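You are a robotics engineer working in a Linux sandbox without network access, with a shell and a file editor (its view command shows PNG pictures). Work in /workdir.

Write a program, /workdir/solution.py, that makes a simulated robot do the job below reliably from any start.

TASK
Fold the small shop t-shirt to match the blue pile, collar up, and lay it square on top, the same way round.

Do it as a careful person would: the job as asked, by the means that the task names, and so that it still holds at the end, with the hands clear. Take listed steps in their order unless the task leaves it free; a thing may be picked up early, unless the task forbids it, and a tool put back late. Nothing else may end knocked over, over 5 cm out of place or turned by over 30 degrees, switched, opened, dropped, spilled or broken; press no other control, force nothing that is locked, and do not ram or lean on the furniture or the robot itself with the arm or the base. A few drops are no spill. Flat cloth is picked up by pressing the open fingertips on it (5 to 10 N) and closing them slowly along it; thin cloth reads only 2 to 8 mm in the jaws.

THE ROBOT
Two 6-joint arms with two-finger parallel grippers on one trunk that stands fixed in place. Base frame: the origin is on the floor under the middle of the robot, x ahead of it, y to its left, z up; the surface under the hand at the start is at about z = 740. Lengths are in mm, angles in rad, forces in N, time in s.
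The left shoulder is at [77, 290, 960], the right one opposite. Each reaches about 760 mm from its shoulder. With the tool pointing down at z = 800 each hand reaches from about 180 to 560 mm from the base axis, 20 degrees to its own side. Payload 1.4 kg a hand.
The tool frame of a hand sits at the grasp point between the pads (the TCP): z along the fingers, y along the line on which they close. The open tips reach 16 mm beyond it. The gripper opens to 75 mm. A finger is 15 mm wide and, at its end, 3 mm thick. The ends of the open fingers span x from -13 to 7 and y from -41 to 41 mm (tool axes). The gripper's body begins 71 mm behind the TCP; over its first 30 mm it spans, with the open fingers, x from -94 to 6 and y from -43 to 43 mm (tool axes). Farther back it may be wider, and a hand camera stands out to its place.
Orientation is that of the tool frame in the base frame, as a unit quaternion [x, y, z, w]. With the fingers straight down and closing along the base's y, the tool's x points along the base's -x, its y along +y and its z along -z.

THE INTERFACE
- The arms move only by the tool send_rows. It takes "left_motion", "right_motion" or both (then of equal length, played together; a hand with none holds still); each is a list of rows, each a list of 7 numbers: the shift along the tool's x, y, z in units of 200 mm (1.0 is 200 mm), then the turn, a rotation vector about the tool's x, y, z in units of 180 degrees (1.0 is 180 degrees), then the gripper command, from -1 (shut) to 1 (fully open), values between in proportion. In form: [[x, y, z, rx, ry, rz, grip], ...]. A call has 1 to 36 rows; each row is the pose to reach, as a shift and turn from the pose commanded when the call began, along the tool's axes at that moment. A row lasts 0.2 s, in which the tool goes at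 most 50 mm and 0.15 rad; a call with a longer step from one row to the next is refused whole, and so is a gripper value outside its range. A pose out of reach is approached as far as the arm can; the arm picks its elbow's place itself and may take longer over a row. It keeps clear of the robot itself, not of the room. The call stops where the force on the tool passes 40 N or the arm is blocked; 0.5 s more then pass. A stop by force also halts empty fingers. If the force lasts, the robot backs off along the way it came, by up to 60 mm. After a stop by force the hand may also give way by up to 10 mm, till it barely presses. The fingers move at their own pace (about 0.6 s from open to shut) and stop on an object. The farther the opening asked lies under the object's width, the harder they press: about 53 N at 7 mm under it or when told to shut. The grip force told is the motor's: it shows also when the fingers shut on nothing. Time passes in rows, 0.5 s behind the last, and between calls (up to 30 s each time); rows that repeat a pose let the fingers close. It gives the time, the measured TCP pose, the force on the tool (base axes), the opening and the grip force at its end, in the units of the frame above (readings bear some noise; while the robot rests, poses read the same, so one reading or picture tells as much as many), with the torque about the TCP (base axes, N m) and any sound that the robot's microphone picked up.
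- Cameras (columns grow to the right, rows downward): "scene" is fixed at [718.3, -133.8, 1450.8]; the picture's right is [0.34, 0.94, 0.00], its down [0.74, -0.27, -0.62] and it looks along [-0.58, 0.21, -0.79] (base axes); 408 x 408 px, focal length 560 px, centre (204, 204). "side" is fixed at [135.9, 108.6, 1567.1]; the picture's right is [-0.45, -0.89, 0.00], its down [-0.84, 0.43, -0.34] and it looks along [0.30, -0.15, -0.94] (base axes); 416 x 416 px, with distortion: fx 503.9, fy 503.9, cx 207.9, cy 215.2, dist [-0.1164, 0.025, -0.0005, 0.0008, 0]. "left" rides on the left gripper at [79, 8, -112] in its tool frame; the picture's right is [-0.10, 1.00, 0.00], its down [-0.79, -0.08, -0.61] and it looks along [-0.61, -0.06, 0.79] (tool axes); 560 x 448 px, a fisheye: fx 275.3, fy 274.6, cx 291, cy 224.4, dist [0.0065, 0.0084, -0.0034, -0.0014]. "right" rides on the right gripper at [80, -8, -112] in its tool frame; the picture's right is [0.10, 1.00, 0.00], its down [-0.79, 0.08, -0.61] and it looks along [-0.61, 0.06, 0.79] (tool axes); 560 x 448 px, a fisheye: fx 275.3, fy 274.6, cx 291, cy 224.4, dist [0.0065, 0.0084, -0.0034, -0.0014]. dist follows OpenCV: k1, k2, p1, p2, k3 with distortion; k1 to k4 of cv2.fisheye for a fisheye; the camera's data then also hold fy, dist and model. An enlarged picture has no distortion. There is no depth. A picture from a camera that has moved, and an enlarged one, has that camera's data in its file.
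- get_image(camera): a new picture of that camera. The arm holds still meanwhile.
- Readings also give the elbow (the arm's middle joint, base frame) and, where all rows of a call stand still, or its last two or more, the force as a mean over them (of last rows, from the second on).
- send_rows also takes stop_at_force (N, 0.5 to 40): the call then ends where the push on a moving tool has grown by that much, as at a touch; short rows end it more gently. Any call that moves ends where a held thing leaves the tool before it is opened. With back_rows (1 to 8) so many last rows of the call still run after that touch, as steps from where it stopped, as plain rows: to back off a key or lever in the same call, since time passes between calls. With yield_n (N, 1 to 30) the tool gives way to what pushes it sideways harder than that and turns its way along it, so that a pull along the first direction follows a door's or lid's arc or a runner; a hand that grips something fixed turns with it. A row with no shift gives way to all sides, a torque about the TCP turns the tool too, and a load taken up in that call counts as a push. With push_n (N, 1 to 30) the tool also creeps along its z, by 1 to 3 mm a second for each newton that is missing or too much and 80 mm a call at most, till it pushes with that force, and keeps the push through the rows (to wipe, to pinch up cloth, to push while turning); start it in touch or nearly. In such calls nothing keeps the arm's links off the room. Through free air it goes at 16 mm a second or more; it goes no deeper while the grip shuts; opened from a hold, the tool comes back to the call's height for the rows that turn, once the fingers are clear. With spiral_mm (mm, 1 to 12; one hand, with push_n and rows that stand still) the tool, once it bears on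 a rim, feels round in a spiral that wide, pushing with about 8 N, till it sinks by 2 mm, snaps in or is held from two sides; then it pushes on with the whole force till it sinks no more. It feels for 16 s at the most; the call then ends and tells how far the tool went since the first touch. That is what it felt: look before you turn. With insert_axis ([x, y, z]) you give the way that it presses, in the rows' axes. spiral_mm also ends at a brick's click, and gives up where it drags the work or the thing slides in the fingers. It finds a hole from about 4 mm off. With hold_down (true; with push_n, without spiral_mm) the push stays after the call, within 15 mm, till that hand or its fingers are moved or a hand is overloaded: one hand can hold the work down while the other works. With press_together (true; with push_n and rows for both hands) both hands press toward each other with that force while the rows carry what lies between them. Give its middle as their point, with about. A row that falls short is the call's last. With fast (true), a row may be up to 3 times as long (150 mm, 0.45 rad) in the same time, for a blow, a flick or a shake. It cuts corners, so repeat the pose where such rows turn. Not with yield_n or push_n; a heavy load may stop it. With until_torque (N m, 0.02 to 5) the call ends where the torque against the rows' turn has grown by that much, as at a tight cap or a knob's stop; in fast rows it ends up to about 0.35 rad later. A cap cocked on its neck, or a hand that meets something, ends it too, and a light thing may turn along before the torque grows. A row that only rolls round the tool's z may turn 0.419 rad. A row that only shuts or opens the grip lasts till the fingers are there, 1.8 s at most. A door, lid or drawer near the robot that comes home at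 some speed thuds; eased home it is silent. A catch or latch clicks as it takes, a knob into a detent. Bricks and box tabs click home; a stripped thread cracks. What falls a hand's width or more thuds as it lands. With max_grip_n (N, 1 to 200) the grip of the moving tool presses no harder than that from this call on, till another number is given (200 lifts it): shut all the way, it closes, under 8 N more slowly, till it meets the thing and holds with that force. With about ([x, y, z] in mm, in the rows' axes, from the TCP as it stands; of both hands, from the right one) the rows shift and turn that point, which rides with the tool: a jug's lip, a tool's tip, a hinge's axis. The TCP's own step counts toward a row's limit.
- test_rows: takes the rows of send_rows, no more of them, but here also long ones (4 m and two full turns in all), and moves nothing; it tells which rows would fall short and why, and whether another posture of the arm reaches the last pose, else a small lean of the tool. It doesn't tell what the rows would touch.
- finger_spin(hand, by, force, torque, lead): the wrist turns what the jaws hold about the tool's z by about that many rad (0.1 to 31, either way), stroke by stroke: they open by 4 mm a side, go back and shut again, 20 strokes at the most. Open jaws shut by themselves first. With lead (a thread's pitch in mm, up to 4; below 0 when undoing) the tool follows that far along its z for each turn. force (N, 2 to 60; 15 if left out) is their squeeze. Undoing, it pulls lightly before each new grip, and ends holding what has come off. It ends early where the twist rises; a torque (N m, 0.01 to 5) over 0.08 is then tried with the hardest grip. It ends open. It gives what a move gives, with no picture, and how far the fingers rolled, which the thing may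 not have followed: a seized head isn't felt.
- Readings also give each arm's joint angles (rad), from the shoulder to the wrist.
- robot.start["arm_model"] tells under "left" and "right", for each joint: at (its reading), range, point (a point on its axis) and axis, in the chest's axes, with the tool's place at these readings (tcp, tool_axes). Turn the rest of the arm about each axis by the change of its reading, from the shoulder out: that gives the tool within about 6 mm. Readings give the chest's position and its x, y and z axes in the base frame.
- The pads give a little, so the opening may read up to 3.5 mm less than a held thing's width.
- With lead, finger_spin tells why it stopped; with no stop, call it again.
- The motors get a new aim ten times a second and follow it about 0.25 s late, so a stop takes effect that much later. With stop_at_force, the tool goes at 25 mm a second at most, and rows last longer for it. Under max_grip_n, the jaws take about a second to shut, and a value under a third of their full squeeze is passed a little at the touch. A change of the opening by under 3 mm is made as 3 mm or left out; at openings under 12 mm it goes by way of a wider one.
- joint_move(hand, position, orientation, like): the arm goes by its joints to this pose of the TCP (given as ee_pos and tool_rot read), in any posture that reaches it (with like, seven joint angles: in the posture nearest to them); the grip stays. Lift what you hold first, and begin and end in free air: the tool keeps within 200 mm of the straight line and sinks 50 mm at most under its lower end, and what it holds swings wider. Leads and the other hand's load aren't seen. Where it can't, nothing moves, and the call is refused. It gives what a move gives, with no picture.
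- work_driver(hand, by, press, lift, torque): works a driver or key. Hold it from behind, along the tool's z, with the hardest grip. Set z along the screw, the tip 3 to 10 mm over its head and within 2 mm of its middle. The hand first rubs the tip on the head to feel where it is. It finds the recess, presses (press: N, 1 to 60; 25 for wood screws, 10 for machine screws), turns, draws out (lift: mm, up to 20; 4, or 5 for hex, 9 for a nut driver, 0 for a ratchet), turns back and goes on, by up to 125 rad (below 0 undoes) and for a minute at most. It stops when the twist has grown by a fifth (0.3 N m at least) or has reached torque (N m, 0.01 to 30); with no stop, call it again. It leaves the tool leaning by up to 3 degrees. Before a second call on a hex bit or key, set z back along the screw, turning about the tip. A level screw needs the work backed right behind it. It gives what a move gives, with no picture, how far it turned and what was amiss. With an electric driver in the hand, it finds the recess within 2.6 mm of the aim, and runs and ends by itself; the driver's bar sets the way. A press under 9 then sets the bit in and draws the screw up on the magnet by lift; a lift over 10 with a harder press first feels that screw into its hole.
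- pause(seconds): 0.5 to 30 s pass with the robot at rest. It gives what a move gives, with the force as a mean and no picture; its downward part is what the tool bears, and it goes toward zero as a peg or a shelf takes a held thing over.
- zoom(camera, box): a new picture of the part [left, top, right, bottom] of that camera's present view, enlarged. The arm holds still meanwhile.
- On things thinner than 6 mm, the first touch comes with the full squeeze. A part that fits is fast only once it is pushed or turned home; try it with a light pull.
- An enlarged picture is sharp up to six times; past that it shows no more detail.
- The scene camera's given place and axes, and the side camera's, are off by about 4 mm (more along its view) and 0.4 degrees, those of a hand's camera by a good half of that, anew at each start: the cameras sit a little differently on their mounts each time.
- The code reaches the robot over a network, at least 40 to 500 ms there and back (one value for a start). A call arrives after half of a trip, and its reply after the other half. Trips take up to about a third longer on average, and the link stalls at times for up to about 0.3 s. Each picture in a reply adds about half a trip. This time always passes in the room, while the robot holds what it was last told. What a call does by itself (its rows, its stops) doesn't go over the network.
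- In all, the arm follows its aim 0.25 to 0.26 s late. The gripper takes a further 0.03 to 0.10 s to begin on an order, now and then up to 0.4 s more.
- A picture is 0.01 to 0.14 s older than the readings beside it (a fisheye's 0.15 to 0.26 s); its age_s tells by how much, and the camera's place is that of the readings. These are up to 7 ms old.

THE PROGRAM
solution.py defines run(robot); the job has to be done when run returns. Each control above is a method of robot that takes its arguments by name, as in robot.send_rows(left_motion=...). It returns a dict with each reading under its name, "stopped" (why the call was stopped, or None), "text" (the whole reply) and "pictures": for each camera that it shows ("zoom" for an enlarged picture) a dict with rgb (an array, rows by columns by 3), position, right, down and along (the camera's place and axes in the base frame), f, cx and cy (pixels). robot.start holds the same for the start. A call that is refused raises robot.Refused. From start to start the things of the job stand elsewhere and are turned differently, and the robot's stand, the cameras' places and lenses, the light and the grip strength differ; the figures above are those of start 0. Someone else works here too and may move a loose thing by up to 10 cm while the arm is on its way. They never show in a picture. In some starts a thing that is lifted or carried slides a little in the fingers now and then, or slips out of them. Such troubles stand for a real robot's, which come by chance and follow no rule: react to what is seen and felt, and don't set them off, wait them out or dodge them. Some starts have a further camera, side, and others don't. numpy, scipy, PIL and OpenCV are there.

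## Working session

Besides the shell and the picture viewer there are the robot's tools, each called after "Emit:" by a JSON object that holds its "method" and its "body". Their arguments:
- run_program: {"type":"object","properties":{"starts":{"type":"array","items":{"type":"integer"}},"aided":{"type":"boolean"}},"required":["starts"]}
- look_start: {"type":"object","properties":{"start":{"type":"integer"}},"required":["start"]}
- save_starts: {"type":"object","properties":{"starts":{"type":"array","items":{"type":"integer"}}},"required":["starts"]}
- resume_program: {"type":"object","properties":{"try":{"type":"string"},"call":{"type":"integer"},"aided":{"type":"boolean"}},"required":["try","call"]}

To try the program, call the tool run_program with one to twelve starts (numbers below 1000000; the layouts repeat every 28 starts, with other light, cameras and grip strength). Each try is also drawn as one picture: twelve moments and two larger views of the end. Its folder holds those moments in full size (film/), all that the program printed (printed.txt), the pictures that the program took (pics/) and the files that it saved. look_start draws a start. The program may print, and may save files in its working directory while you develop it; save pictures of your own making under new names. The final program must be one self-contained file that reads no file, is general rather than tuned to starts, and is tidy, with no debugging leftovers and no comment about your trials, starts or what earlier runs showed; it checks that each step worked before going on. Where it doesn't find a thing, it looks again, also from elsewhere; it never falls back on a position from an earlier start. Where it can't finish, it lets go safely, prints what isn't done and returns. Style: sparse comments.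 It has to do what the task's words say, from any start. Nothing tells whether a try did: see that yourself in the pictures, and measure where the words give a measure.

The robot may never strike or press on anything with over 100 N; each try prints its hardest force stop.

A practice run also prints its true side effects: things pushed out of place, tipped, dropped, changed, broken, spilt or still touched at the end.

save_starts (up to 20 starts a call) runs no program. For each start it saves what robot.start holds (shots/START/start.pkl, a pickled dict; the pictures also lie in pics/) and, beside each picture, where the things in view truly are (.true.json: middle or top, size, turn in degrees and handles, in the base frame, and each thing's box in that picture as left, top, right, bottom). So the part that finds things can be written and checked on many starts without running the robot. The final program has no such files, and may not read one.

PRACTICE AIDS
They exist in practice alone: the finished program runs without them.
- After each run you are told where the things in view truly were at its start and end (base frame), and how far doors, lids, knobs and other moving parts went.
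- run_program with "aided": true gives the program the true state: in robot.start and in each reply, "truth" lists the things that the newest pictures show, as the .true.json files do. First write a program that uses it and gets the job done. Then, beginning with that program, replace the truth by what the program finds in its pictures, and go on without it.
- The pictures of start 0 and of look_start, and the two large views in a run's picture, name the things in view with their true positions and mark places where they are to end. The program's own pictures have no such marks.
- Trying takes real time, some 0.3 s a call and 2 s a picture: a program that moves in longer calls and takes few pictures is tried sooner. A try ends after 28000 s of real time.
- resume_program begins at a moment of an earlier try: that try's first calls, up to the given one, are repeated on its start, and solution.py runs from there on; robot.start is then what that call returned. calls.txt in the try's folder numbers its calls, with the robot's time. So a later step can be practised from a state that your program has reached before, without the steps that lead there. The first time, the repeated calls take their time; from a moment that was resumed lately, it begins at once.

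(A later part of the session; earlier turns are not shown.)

View /workdir/v/t.png

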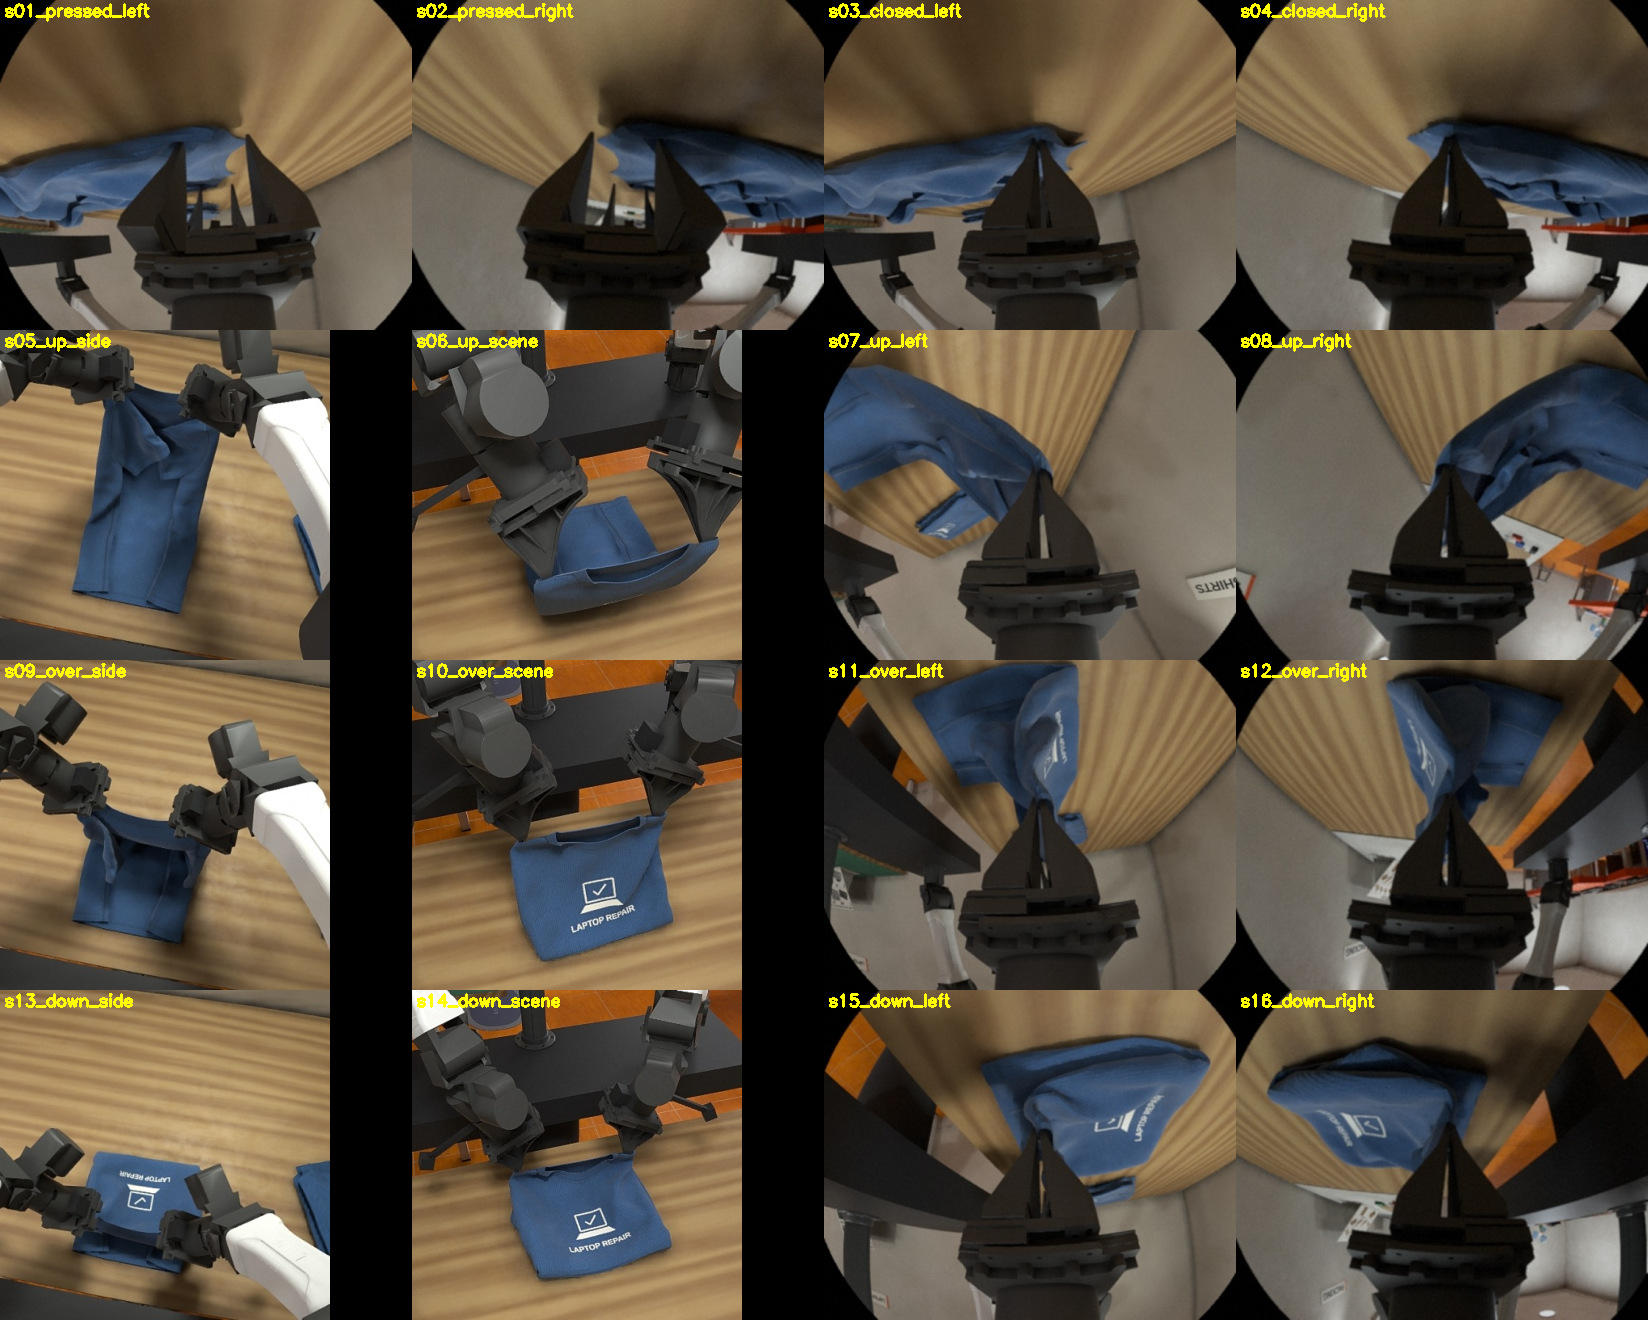

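```bash
cd /workdir; ls; ls src src_old runs; wc -l src/*.py; cat build.py; cat base.txt
```

```text
base.txt
beam.py
build.py
cal1.pkl
cal1.py
cal2.py
cam.py
dry.py
e1.py
e2.py
e3.py
kin.py
lib0.py
mont.py
o1.py
ov.py
pics
runs
shots
solution.py
src
src_old
start0
stiff.py
survey.py
t1.py
tcal.py
tile.py
tpl.py
v
runs:
002_start1
005_start1
006_start1
007_start1
007_start4
007_start7
009_start169
009_start197
009_start253
009_start29
009_start309
010_start253
011_start253
012_start253
013_start253
014_start253
015_start253
016_start253
017_start253
018_start253
019_start253
020_start253
021_start253
022_start253

src:
a_base.py
b_view.py
c_hands.py
dbg.py
e10.py
e11.py
e12.py
e4.py
e5.py
e6.py
e7.py
e8.py
e9.py
x_common.py

src_old:
a_base.py
b_view.py
c_hands.py
dbg.py
e4.py
e5.py
e6.py
e7.py
e8.py
e9.py
x_common.py
  146 src/a_base.py
  199 src/b_view.py
  115 src/c_hands.py
   35 src/dbg.py
   17 src/e10.py
   12 src/e11.py
   16 src/e12.py
   40 src/e4.py
   15 src/e5.py
   14 src/e6.py
   27 src/e7.py
   34 src/e8.py
   39 src/e9.py
   83 src/x_common.py
  792 total
import sys
# usage: build.py part part ...
open('solution.py','w').write(''.join(open(f'src/{f}.py').read() for f in ['a_base','b_view','c_hands','dbg','x_common']+sys.argv[1:]))
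22
```

```bash
cd /workdir; cat src/a_base.py src/c_hands.py
```

```text
"""Fold a t-shirt that lies face down and lay it square on the pile of folded ones."""
import cv2
import numpy as np
from scipy.spatial.transform import Rotation

HANDS = ("left", "right")
SIDE = {"left": 1, "right": -1}
TABLE = 740.0
CLOTH = TABLE + 2
UP = np.array([0.0, 0.0, 1.0])
TIP = np.array([-2.0, 0.0, 16.0])
JOINTS = [0, 1, 3, 4, 5, 6]
STRAIGHTEST_ELBOW = 0.7


class Failed(Exception):
    pass


def turn(vector):
    return cv2.Rodrigues(np.asarray(vector, float))[0]


def turn_between(a, b):
    return Rotation.from_matrix(b @ a.T).as_rotvec()


def skew(v):
    return np.array([[0, -v[2], v[1]], [v[2], 0, -v[0]], [-v[1], v[0], 0]])


def unit(v):
    return np.asarray(v, float) / (np.linalg.norm(v) + 1e-12)


def heading(v):
    return np.degrees(np.arctan2(v[1], v[0]))


def wrap(angle, period=360):
    return (angle + period / 2) % period - period / 2


def spin(angle):
    c, s = np.cos(np.radians(angle)), np.sin(np.radians(angle))
    return np.array([[c, -s], [s, c]])


def at_height(p, z):
    return np.array([p[0], p[1], z], float)


def attitude(yaw, tilt=0.0, roll=0.0):
    """Fingers down, tilted toward the heading yaw; unrolled, they close across that heading."""
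    return Rotation.from_euler("ZYZ", [yaw, -tilt, roll], degrees=True).as_matrix() @ np.diag([-1.0, 1, -1])


class Frame:
    """A place on the table: u runs toward the collar, v to the left of it."""

    def __init__(self, origin, angle):
        self.origin, self.angle = np.array(origin[:2], float), float(angle)

    def __call__(self, u, v, z=CLOTH):
        return at_height(self.origin + spin(self.angle) @ [u, v], z)

    def local(self, points):
        return (np.asarray(points)[..., :2] - self.origin) @ spin(self.angle)


class Arm:
    """Kinematics, and a linear model of how the true hand differs from the one that is read."""

    # joint offsets, tool mount, sag of the pitch joints, base mount
    PRIOR = np.array([0.008, 0.012, 0.025, 0.05, 0.035, 0.05] + [0.03] * 3 + [3] * 3 + [0.02] * 3 + [0.005] * 3 + [5] * 3)

    def __init__(self, name, start):
        model = start["arm_model"][name]
        chest, axes = np.array(start["chest position"]), np.array(start["chest axes"]).T
        self.at = np.array(model["at"])[JOINTS]
        self.low, self.high = np.array(model["range"])[JOINTS].T + [[0.06], [-0.06]]
        self.low[2] = STRAIGHTEST_ELBOW
        self.points = chest + np.array(model["point"])[JOINTS] @ axes.T
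        self.axes = np.array([unit(axes @ model["axis"][j]) for j in JOINTS])
        self.tcp = chest + axes @ model["tcp"]
        self.tool = Rotation.from_matrix(axes @ np.array(model["tool_axes"]).T).as_matrix()
        self.base = self.points[0][:2]
        self.error = np.zeros(len(self.PRIOR))

    def forward(self, q):
        """The TCP and its attitude as read, their Jacobian, and a point on each joint's axis."""
        R, t, points, axes = np.eye(3), np.zeros(3), [], []
        for point, axis, angle in zip(self.points, self.axes, q - self.at):
            points.append(R @ point + t)
            axes.append(R @ axis)
            step = turn(axis * angle)
            t, R = t + R @ (point - step @ point), R @ step
        P, points, axes = R @ self.tcp + t, np.array(points), np.array(axes)
        return P, R @ self.tool, np.vstack([axes.T, np.cross(axes, P - points).T]), points

    def basis(self, P, R, J, points):
        """The turn and shift at the TCP that each error term causes."""
        outward = unit(at_height(points[3] - points[0], 0))
        masses = [(points[2], 0.8), (points[3], 0.7), ((P + points[4]) / 2, 1.0)]
        load = [sum(m * (p - points[k + 1]) @ outward for p, m in masses[k:]) / 1000 for k in range(3)]
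        tool, mount = np.zeros((6, 6)), np.eye(6)
        tool[:3, :3] = tool[3:, 3:] = R
        mount[3:, :3] = -skew(P - points[0])
        return np.hstack([J, tool, J[:, 1:4] * load, mount])

    def tip(self, q):
        """The true place and attitude of the fingertips, and their Jacobian."""
        P, R, J, points = self.forward(q)
        twist = self.basis(P, R, J, points) @ self.error
        R = turn(twist[:3]) @ R
        return P + twist[3:] + R @ TIP, R, np.vstack([J[:3], J[3:] - skew(R @ TIP) @ J[:3]])

    def solve(self, tip, R, q=None):
        """Joint angles that bring the fingertips to tip, in the attitude R or the nearest to it."""
        if q is None:
            q = np.array([np.radians(self.bearing(tip)) * self.axes[0][2], 0.6, 1.7, 0.6, np.pi / 2, 0])
        weight = np.array([15.0] * 3 + [1] * 3)
        for _ in range(40):
            p, r, J = self.tip(q)
            miss, J = np.r_[turn_between(r, R), tip - p] * weight, J * weight[:, None]
            for _ in range(3):
                step = np.linalg.solve(J.T @ J + 10 * np.eye(6), J.T @ miss)
                blocked = (q <= self.low) & (step < 0) | (q >= self.high) & (step > 0)
                if not blocked.any():
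                    break
                J[:, blocked] = 0
            q = np.clip(q + step * 0.4 / max(0.4, np.abs(step).max()), self.low, self.high)
            if np.abs(step).max() < 2e-3:
                break
        return q

    def strain(self, tip, R):
        """How far a pose lies out of reach, in degrees plus millimetres."""
        p, r, _ = self.tip(self.solve(tip, R))
        return np.linalg.norm(p - tip) + np.degrees(np.linalg.norm(turn_between(r, R)))

    def bearing(self, p):
        return heading(p[:2] - self.base)

    def distance(self, p):
        return np.linalg.norm(p[:2] - self.base)


class Hands:
    """Moves both hands; a waypoint is the true place of the fingertips, their attitude and the opening."""

    def __init__(self, robot):
        self.robot, self.state = robot, robot.start
        self.arms = {h: Arm(h, robot.start) for h in HANDS}
        self.command = {h: self.joints(h) for h in HANDS}
        self.goal = dict(self.command)
        self.opening = {h: self.width(h) for h in HANDS}

    def joints(self, hand):
        return np.array(self.state[hand + "_joint angles"])[JOINTS]

    def tip(self, hand):
        return self.arms[hand].tip(self.joints(hand))[:2]

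    def aim(self, hand):
        return self.arms[hand].tip(self.goal[hand])[:2]

    def width(self, hand):
        return self.state[hand + "_width"]

    def push(self, hand):
        return self.state[hand + "_contact_force"][2]

    def view(self, camera):
        picture = self.robot.get_image(camera=camera)["pictures"][camera]
        return View(picture, self.arms[camera], self.joints(camera)) if camera in HANDS else View(picture)

    def send(self, rows):
        """Play rows of (joint angles, opening); False if they were cut short."""
        for first in range(0, len(next(iter(rows.values()))), 36):
            part = {h: r[first:first + 36] for h, r in rows.items()}
            motions = {}
            for hand, steps in part.items():
                P, R = self.arms[hand].forward(self.command[hand])[:2]
                poses = [(*self.arms[hand].forward(q)[:2], w) for q, w in steps]
                motions[hand + "_motion"] = [
                    np.r_[R.T @ (p - P) / 200, R.T @ turn_between(R, r) / np.pi, np.clip(w / 37.5 - 1, -1, 1)].tolist()
                    for p, r, w in poses]
            self.state = self.robot.send_rows(**motions)
            cut = self.state["stopped"] or "out of reach" in self.state["text"]
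            for hand, steps in part.items():
                self.command[hand], self.opening[hand] = steps[-1]
                if cut:
                    self.command[hand] = self.goal[hand] = self.joints(hand)
            if cut:
                return False
        return True

    def follow(self, paths, speed=200, rest=0):
        """Each hand passes its waypoints on straight lines, in step with the other."""
        rows = {h: [(self.goal[h], self.opening[h])] for h in paths}
        for points in zip(*paths.values()):
            legs = {h: self.leg(self.arms[h], rows[h][-1], *point) for h, point in zip(paths, points)}
            for hand, steps in self.paced(legs, speed).items():
                rows[hand] += steps
        for hand, steps in rows.items():
            offset, self.goal[hand] = self.command[hand] - self.goal[hand], steps[-1][0]
            rows[hand] = [(q + offset * max(0, 1 - i / min(3, len(steps) - 1)), w) for i, (q, w) in enumerate(steps)]
        return self.send({h: r[1:] + r[-1:] * rest for h, r in rows.items()})

    @staticmethod
    def leg(arm, start, tip, R, opening=None):
        (q0, w0), q1 = start, arm.solve(np.array(tip, float), R)
        a, b, w1 = arm.tip(q0)[0], arm.tip(q1)[0], w0 if opening is None else opening

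        def at(t):
            q = q0 + (q1 - q0) * t
            return arm.solve(a + (b - a) * t, arm.tip(q)[1], q), w0 + (w1 - w0) * t
        return at, np.linalg.norm(b - a), np.abs(q1 - q0)[3:].max()

    def paced(self, legs, speed):
        n = int(max(max(length / (0.2 * speed), swing / 0.1) for _, length, swing in legs.values())) + 1
        while True:
            rows = {h: [leg[0](t) for t in np.linspace(0, 1, n + 1)] for h, leg in legs.items()}
            excess = 0
            for hand, steps in rows.items():
                poses = [self.arms[hand].forward(q)[:2] for q, _ in steps]
                for (p, r), (P, R) in zip(poses, poses[1:]):
                    excess = max(excess, np.linalg.norm(P - p) / 42, np.linalg.norm(turn_between(r, R)) / 0.125)
            if excess <= 1:
                return {h: r[1:] for h, r in rows.items()}
            if n > 150:
                raise Failed("an arm has no smooth way to its goal")
            n = int(n * excess) + 1

    def go(self, goals, speed=200, rest=0):
        return self.follow({h: [g] for h, g in goals.items()}, speed, rest)

    def settle(self, hands, tolerance=2.5, rounds=2):
        """Make up for the joints' friction."""
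        for _ in range(rounds):
            off = [h for h in hands if np.linalg.norm(self.aim(h)[0] - self.tip(h)[0]) > tolerance]
            if off:
                self.send({h: [(self.command[h] + np.clip(self.goal[h] - self.joints(h), -0.03, 0.03), self.opening[h])] for h in off})

    def shifted(self, hand, shift):
        """The present command, with the fingertips moved by shift."""
        arm = self.arms[hand]
        p, R, _ = arm.tip(self.command[hand])
        return arm.solve(p + shift, R, self.command[hand])

    def press(self, hands, force, first=14):
        """Sink in steps till each hand bears on what lies under it."""
        step = dict.fromkeys(hands, first)
        for _ in range(8):
            if not self.send({h: [(self.shifted(h, -UP * d * t), self.opening[h]) for t in (0.5, 1)] for h, d in step.items()}):
                return False
            step = {h: np.clip(1.3 * (force - self.push(h)), 3, 8) for h in hands if self.push(h) < force - 0.7}
            if not step:
                return True
        return False
```

```bash
cd /workdir; cat src/b_view.py src/dbg.py src/x_common.py
```

```text
class View:
    """A picture, its camera's pose, and which of its pixels show cloth or table."""

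    def __init__(self, picture, arm=None, q=None):
        self.picture, self.arm = picture, arm
        self.given = np.array(picture["position"], float), np.c_[picture["right"], picture["down"], picture["along"]]
        self.pivot, self.basis = self.given[0], None
        if arm:
            self.pivot, self.basis = arm.forward(q)[0], arm.basis(*arm.forward(q))
        self.extra = np.zeros(6)
        self.update()
        rgb = cv2.GaussianBlur(picture["rgb"].astype(np.float32), (0, 0), 0.8)
        self.blueness = (rgb[..., 2] - rgb[..., 0]) / (rgb.sum(2) + 15)
        self.blue = cv2.morphologyEx(np.uint8(self.blueness > 0.11), cv2.MORPH_OPEN, np.ones((3, 3), np.uint8))
        self.wood = np.uint8(self.blueness < -0.12)

    def update(self):
        twist = self.extra + (self.basis @ self.arm.error if self.arm else 0)
        R = turn(twist[:3])
        self.position, self.axes = self.pivot + twist[3:] + R @ (self.given[0] - self.pivot), R @ self.given[1]

    def project(self, points):
        c = self.picture
        x, y, z = np.moveaxis((np.asarray(points, float) - self.position) @ self.axes, -1, 0)
        k = c.get("dist")
        if c.get("model") == "fisheye":
            r = np.hypot(x, y) + 1e-9
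            t = np.arctan2(r, z)
            gain = t * np.polyval([*k[3::-1], 1], t * t) / r
            a, b, seen = x * gain, y * gain, t < 1.05
        else:
            a, b = x / np.maximum(z, 1e-3), y / np.maximum(z, 1e-3)
            r2 = a * a + b * b
            seen = (z > 0) & (r2 < 1.2)
            if k is not None:
                gain = np.polyval([k[4], k[1], k[0], 1], r2)
                a, b = (a * gain + 2 * k[2] * a * b + k[3] * (r2 + 2 * a * a),
                        b * gain + 2 * k[3] * a * b + k[2] * (r2 + 2 * b * b))
        return np.where(seen, c["cx"] + c["f"] * a, -99), np.where(seen, c["cy"] + c.get("fy", c["f"]) * b, -99)

    def rays(self, pixels):
        c = self.picture
        p = (pixels - [c["cx"], c["cy"]]) / [c["f"], c.get("fy", c["f"])]
        k = c.get("dist")
        if c.get("model") == "fisheye":
            t = r = np.linalg.norm(p, axis=1) + 1e-9
            for _ in range(5):
                t = r / np.polyval([*k[3::-1], 1], t * t)
            return np.c_[p * (np.sin(t) / r)[:, None], np.cos(t)]
        if k is not None and len(p):
            p = cv2.undistortPoints(p[:, None], np.eye(3), np.array(k, float))[:, 0]
        d = np.c_[p, np.ones(len(p))]
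        return d / np.linalg.norm(d, axis=1)[:, None]

    def on_plane(self, rays, z):
        d = rays @ self.axes.T
        return self.position + d * ((z - self.position[2]) / np.minimum(d[:, 2], -0.05))[:, None]

    def sample(self, image, points):
        u, v = self.project(points)
        return cv2.remap(image, np.float32(u - 0.5), np.float32(v - 0.5), cv2.INTER_LINEAR)

    def edges(self):
        """Rays to the border between cloth and table, and to points just outside it."""
        s, kernel = self.blueness, np.ones((7, 7), np.uint8)
        near = (cv2.dilate(self.blue, kernel) & cv2.dilate(self.wood, kernel)).astype(bool)
        slope = np.dstack(np.gradient(cv2.GaussianBlur(s, (0, 0), 1.5))[::-1])
        pixels, outward = [], []
        for dx, dy in ((1, 0), (0, 1)):
            a, b = s[:-1, :-1], s[dy:s.shape[0] - 1 + dy, dx:s.shape[1] - 1 + dx]
            y, x = np.nonzero((a * b < 0) & near[:-1, :-1])
            pixels.append(np.c_[x, y] + 0.5 + np.outer(a[y, x] / (a[y, x] - b[y, x]), [dx, dy]))
            outward.append(-slope[y, x])
        pixels, outward = np.vstack(pixels)[::2], np.vstack(outward)[::2]
        outward /= np.linalg.norm(outward, axis=1)[:, None] + 1e-9
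        return self.rays(pixels), self.rays(pixels + outward[:, ::-1] * [1, -1])

    def ground_edges(self, z, edges=None):
        """Border points on the plane z, their outward normals, and how far one pixel shifts them."""
        rays, along = edges or self.edges()
        points = self.on_plane(rays, z)
        tangent = (self.on_plane(along, z) - points)[:, :2]
        normals = tangent[:, ::-1] * [1, -1] / (np.linalg.norm(tangent, axis=1)[:, None] + 1e-9)
        sight = points - self.position
        slant = np.hypot(1, (sight[:, :2] * normals).sum(1) / sight[:, 2])
        return points, normals, np.linalg.norm(sight, axis=1) / self.picture["f"] * slant


class Map:
    """The table from above, as the votes of several views: above 0 cloth, below 0 table."""

    LOW, HIGH = np.array([60.0, -900.0]), np.array([960.0, 700.0])

    def __init__(self, views, z=CLOTH, cell=3.0):
        self.cell = cell
        x, y = np.meshgrid(*[np.arange(a, b, cell) for a, b in zip(self.LOW, self.HIGH)], indexing="ij")
        self.points = np.dstack([x, y, np.full(x.shape, z)])
        self.votes, total = np.zeros(x.shape), np.zeros(x.shape)
        for view in views:
            sight = self.points - view.position
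            weight = sight[..., 2] ** 2 / (sight ** 2).sum(2) ** 2 * view.picture["f"] ** 2
            vote = view.sample(np.float32(view.blue) - view.wood, self.points)
            self.votes += weight * vote
            total += weight * np.abs(vote)
        self.votes /= total + 1e-3

    def index(self, p):
        return (np.asarray(p)[..., :2] - self.LOW) / self.cell


class Shirt:
    """The outline of the flat shirt, from the hem's corner round to the middle of the neck."""

    TYPICAL = np.array([(0, 182), (294, 183), (279, 219), (383, 283), (452, 168), (490, 70), (503, 56), (490, 35), (485, 0)], float)

    def __init__(self, frame, half=None):
        self.frame, self.half = frame, self.TYPICAL.copy() if half is None else half

    def outline(self):
        return np.vstack([self.half, self.half[-2::-1] * [1, -1]])

    @classmethod
    def search(cls, views):
        top = Map(views, cell=10.0)
        best = (-1, None)
        for angle in range(-180, 180, 5):
            shape = np.zeros((81, 81), np.uint8)
            corners = (cls(None).outline() - [260, 0]) @ spin(angle).T / top.cell + 40
            cv2.fillPoly(shape, [np.int32(corners[:, ::-1].round())], 1)
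            kernel = np.float32(2 * shape) - cv2.dilate(shape, np.ones((9, 9), np.uint8))
            score = cv2.filter2D(top.votes, -1, kernel / np.abs(kernel).sum(), borderType=cv2.BORDER_CONSTANT)
            i = np.unravel_index(score.argmax(), score.shape)
            if score[i] > best[0]:
                best = score[i], Frame(Frame(top.points[i], angle)(-260, 0), angle)
        return cls(best[1]) if best[0] > 0.4 else None


def nearest_sides(points, normals, polygon):
    """For each point the nearest side that faces its way: index, fraction along, distance, normal."""
    sides = np.roll(polygon, -1, 0) - polygon
    facing = sides[:, ::-1] * [-1, 1] / np.linalg.norm(sides, axis=1)[:, None]
    offset = points[:, None] - polygon
    t = np.clip((offset * sides).sum(2) / (sides ** 2).sum(1), 0, 1)
    distance = np.linalg.norm(offset - t[..., None] * sides, axis=2) + 1e3 * (normals @ facing.T < 0.6)
    k = distance.argmin(1)
    rows = np.arange(len(k))
    return k, t[rows, k], distance[rows, k], facing[k]


def calibrate(shirt, views, arms):
    """Fit the shirt's place and shape and the errors of arms and cameras to the outlines seen."""
    n, m = len(shirt.half), len(Arm.PRIOR)
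    first_view = 5 + 2 * n + 2 * m
    free = np.full((n, 2), 4.0)
    free[0, 0] = free[-1, 1] = 0.01
    prior = np.r_[500, 500, 1, 0.05, 0.05, free.ravel(), Arm.PRIOR, Arm.PRIOR,
                  np.concatenate([[0.005] * 3 + [1.5] * 3 if v.arm else [0.005] * 3 + [3] * 3 for v in views])]
    x, guess = np.zeros(len(prior)), shirt.frame
    edges = [v.edges() for v in views]
    vertex = np.r_[np.arange(n), np.arange(n - 2, -1, -1)]
    mirror = np.c_[np.ones(2 * n - 1), np.where(np.arange(2 * n - 1) < n, 1, -1)]
    slots = {arm: slice(5 + 2 * n + i * m, 5 + 2 * n + (i + 1) * m) for i, arm in enumerate(arms.values())}
    for gate in (40, 30, 20, 12, 8, 5, 3, 2, 2, 2, None):
        shirt.frame = Frame(guess.origin + x[:2], guess.angle + np.degrees(x[2]))
        shirt.half = Shirt.TYPICAL * (1 + x[3:5]) + x[5:5 + 2 * n].reshape(n, 2)
        for arm, slot in slots.items():
            arm.error = x[slot].copy()
        for i, view in enumerate(views):
            view.extra = x[first_view + 6 * i:first_view + 6 * i + 6].copy()
            view.update()
        if gate is None:
            return shirt
        H, g = np.diag(prior ** -2.0), -x / prior ** 2
        polygon, R = shirt.outline(), spin(shirt.frame.angle)
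        for i, view in enumerate(views):
            points, normals, blur = view.ground_edges(CLOTH, edges[i])
            local = shirt.frame.local(points)
            k, t, distance, facing = nearest_sides(local, normals @ R, polygon)
            miss = ((local - polygon[k]) * facing).sum(1)
            J = np.zeros((len(k), len(x)))
            normal = facing @ R.T
            J[:, :2], J[:, 2] = -normal, local[:, 1] * facing[:, 0] - local[:, 0] * facing[:, 1]
            for end, share in ((k, 1 - t), ((k + 1) % len(polygon), t)):
                pull = -facing * mirror[end] * share[:, None]
                J[:, 3:5] += pull * Shirt.TYPICAL[vertex[end]]
                for axis in (0, 1):
                    J[np.arange(len(k)), 5 + 2 * vertex[end] + axis] += pull[:, axis]
            sight = points - view.position
            push = np.c_[normal, -(sight[:, :2] * normal).sum(1) / sight[:, 2]]
            twist = np.c_[np.cross(points - view.pivot, push), push]
            J[:, first_view + 6 * i:first_view + 6 * i + 6] = twist
            if view.arm:
                J[:, slots[view.arm]] = twist @ view.basis
            scale = np.hypot(gate, blur)
            weight = (distance < 4 * scale) / (1 + (distance / scale) ** 2) / (5 * scale) ** 2
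            H, g = H + J.T @ (J * weight[:, None]), g - J.T @ (weight * miss)
        x = x + np.linalg.solve(H, g)

import os, pickle, time
np.set_printoptions(precision=1, suppress=True, linewidth=170)
T0 = time.time(); LOGF = open("log.txt", "w"); REC = []
def log(*a): print(*a, file=LOGF, flush=True)
class Spy:
    def __init__(s, r): s.r = r; s.start = r.start; s.Refused = r.Refused; s.n = 0; s.truth = r.start.get("truth")
    def __getattr__(s, name):
        def call(**k):
            o = getattr(s.r, name)(**k); s.n += 1
            if o.get("truth") and o.get("pictures"): s.truth = o["truth"]
            if o.get("stopped"): log("  !!", s.n, o["stopped"][:200])
            ex = [l for l in o["text"].split("\n") if l and not l.startswith(("left_", "right_", "time_s", "chest", "stopped", "taken", "pictures", "stops so far")) and "joints allow" not in l]
            if ex and name != "get_image": log("  >>", s.n, ex)
            return o
        return call
def show(H, tag, hs=HANDS):
    for h in hs:
        p, R = H.tip(h); g, G = H.aim(h); c = H.arms[h].tip(H.command[h])[0]
        log(f"{tag} #{H.robot.n} t={H.state['time_s']:.1f}/{time.time()-T0:.0f} {h} tip={p} err={p-g} cmd={c-p} rerr={np.degrees(turn_between(G,R))} F={np.array(H.state[h+'_contact_force'])} w={H.width(h)}")
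NS = [0]
def snap(H, tag, *cams):
    out = []
    for c in cams:
        v = H.view(c); out.append(v); NS[0] += 1
        cv2.imwrite(f"s{NS[0]:02d}_{tag}_{c}.jpg", v.picture["rgb"][:, :, ::-1], [1, 93])
        REC.append(dict(tag=tag, cam=c, picture=v.picture, position=v.position, axes=v.axes, n=H.robot.n, q=H.joints(c) if c in HANDS else None))
    pickle.dump(REC, open("rec.pkl", "wb"))
    return out
_leg = Hands.leg
def leg(arm, start, tip, R, opening=None):
    s = arm.strain(np.array(tip, float), R)
    if s > 2.5: log("  strain", round(s, 1), np.array(tip), "q", np.degrees(arm.solve(np.array(tip, float), R)))
    return _leg(arm, start, tip, R, opening)
Hands.leg = staticmethod(leg)

def survey(H):
    views = [View(H.state["pictures"][h], H.arms[h], H.joints(h)) for h in HANDS]
    fixed = [c for c in H.state["pictures"] if c not in HANDS]
    for k, (p, yaw, tilt, roll) in enumerate((((480, 150, 900), -20, 15, 20), ((420, 250, 955), -5, 10, -70), ((300, 400, 930), 20, 0, -60))):
        H.go({h: (np.array(p) * [1, SIDE[h], 1], attitude(yaw * SIDE[h], tilt, roll * SIDE[h]), 20) for h in HANDS}, 240, rest=1)
        views += [H.view(h) for h in HANDS]
    views += [H.view(c) for c in fixed]
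    shirt = calibrate(Shirt.search(views), views, H.arms)
    log("shirt", shirt.frame.origin, shirt.frame.angle, shirt.half.ravel())
    pickle.dump(dict(err={h: H.arms[h].error for h in HANDS}, origin=shirt.frame.origin, angle=shirt.frame.angle), open("cal.pkl", "wb"))
    return shirt

def blend(Ra, Rb, t): return turn(turn_between(Ra, Rb) * t) @ Ra
def park(H, hs=HANDS):
    H.follow({h: [(at_height(H.aim(h)[0], max(H.aim(h)[0][2], 860)), H.aim(h)[1]), (np.array([320, 430 * SIDE[h], 930]), attitude(20 * SIDE[h], 0, -60 * SIDE[h]))] for h in hs}, 240)

def resumed(robot, run):
    num = run.split("start")[1]
    s0 = pickle.load(open(f"/workdir/shots/{num}/start.pkl", "rb"))
    spy = Spy(robot); spy.start = {**s0, **robot.start}
    H = Hands(spy); cal = pickle.load(open(f"/workdir/runs/{run}/cal.pkl", "rb"))
    for h in HANDS: H.arms[h].error = cal["err"][h]
    return H, Frame(cal["origin"], cal["angle"])

def variant():
    if "VAR" in os.environ: return int(os.environ["VAR"])
    return int(os.path.basename(os.getcwd())[:3]) - int(open("/workdir/base.txt").read())

def best_roll(H, h, tip, yaw, tilt):
    arm = H.arms[h]
    return min((90, -90), key=lambda r: arm.strain(tip, attitude(yaw, tilt, r)) + abs(arm.solve(tip, attitude(yaw, tilt, r))[5]))

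def close(H, hs, n=6, drift=None):
    H.send({h: [(H.shifted(h, (drift if drift is not None else 0 * UP) * min(1, t)), H.opening[h] * max(0, 1 - t)) for t in np.arange(1, n + 3) / n] for h in hs})

def scoop(H, h, edge, yaw, tilt, roll, W=44, depth=25, force=5, pics=True):
    d = Frame((0, 0), yaw)(1, 0, 0); R = attitude(yaw, tilt, roll); t = np.radians(tilt)
    off = (W / 2 + 1.5) * (d * np.cos(t) + UP * np.sin(t))
    a = at_height(edge - 15 * d, TABLE) + off
    H.follow({h: [(a + 90 * UP, R, W), (a + 12 * UP, R, W)]}); H.settle([h]); show(H, "hover", [h])
    H.press([h], force, 8); show(H, "pressed", [h])
    n = 6
    H.send({h: [(H.shifted(h, d * (depth + 15) * (i + 1) / n), W) for i in range(n)]})
    H.goal[h] = H.arms[h].solve(a + d * (depth + 15), R); show(H, "under", [h])
    if pics: snap(H, "under", h)
    close(H, [h], drift=-UP * W / 2 * np.sin(t) * 0.7); show(H, "closed", [h])
    if pics: snap(H, "closed", h)
    return H.aim(h)

def att(yaw, tilt, lean=0):
    return attitude(yaw, tilt) @ turn([-np.radians(lean), 0, 0])

def scoop2(H, h, edge, d, R, W=44, depth=25, force=5, pics=True):
    y = R[:, 1] * np.sign(R[:, 1] @ d); off = (W / 2 + 1.5) * y
    a = at_height(edge - 15 * d, TABLE) + off
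    H.follow({h: [(a + 90 * UP, R, W), (a + 12 * UP, R, W)]}); H.settle([h]); show(H, "hover", [h])
    H.press([h], force, 8); show(H, "pressed", [h])
    n = 6
    H.send({h: [(H.shifted(h, d * (depth + 15) * (i + 1) / n), W) for i in range(n)]})
    H.goal[h] = H.arms[h].solve(a + d * (depth + 15), R); show(H, "under", [h])
    if pics: snap(H, "under", h)
    close(H, [h], drift=-UP * off[2] * 0.7); show(H, "closed", [h])
    if pics: snap(H, "closed", h)
    return H.aim(h)

def scoops(H, goals, d, W=44, depth=25, force=5, pics=True):
    a = {}; off = {}
    for h, (edge, R) in goals.items():
        off[h] = (W / 2 + 1.5) * R[:, 1] * np.sign(R[:, 1] @ d); a[h] = at_height(edge - 15 * d, TABLE) + off[h]
    H.follow({h: [(a[h] + 90 * UP, R, W), (a[h] + 12 * UP, R, W)] for h, (_, R) in goals.items()}); H.settle(goals); show(H, "hover", goals)
    H.press(list(goals), force, 8); show(H, "pressed", goals)
    n = 6
    H.send({h: [(H.shifted(h, d * (depth + 15) * (i + 1) / n), W) for i in range(n)] for h in goals})
    for h in goals: H.goal[h] = H.arms[h].solve(a[h] + d * (depth + 15), goals[h][1])
    show(H, "under", goals)
    if pics: snap(H, "under", *goals)
    close(H, goals, drift=-UP * off[h][2] * 0.7); show(H, "closed", goals)
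    if pics: snap(H, "closed", *goals)

def facing(h, yaw, lean, inward=26):
    """Closing along yaw, tips leaning that way by lean, and inward toward the other hand."""
    return att(yaw - 90 * SIDE[h], inward, lean * SIDE[h])
```

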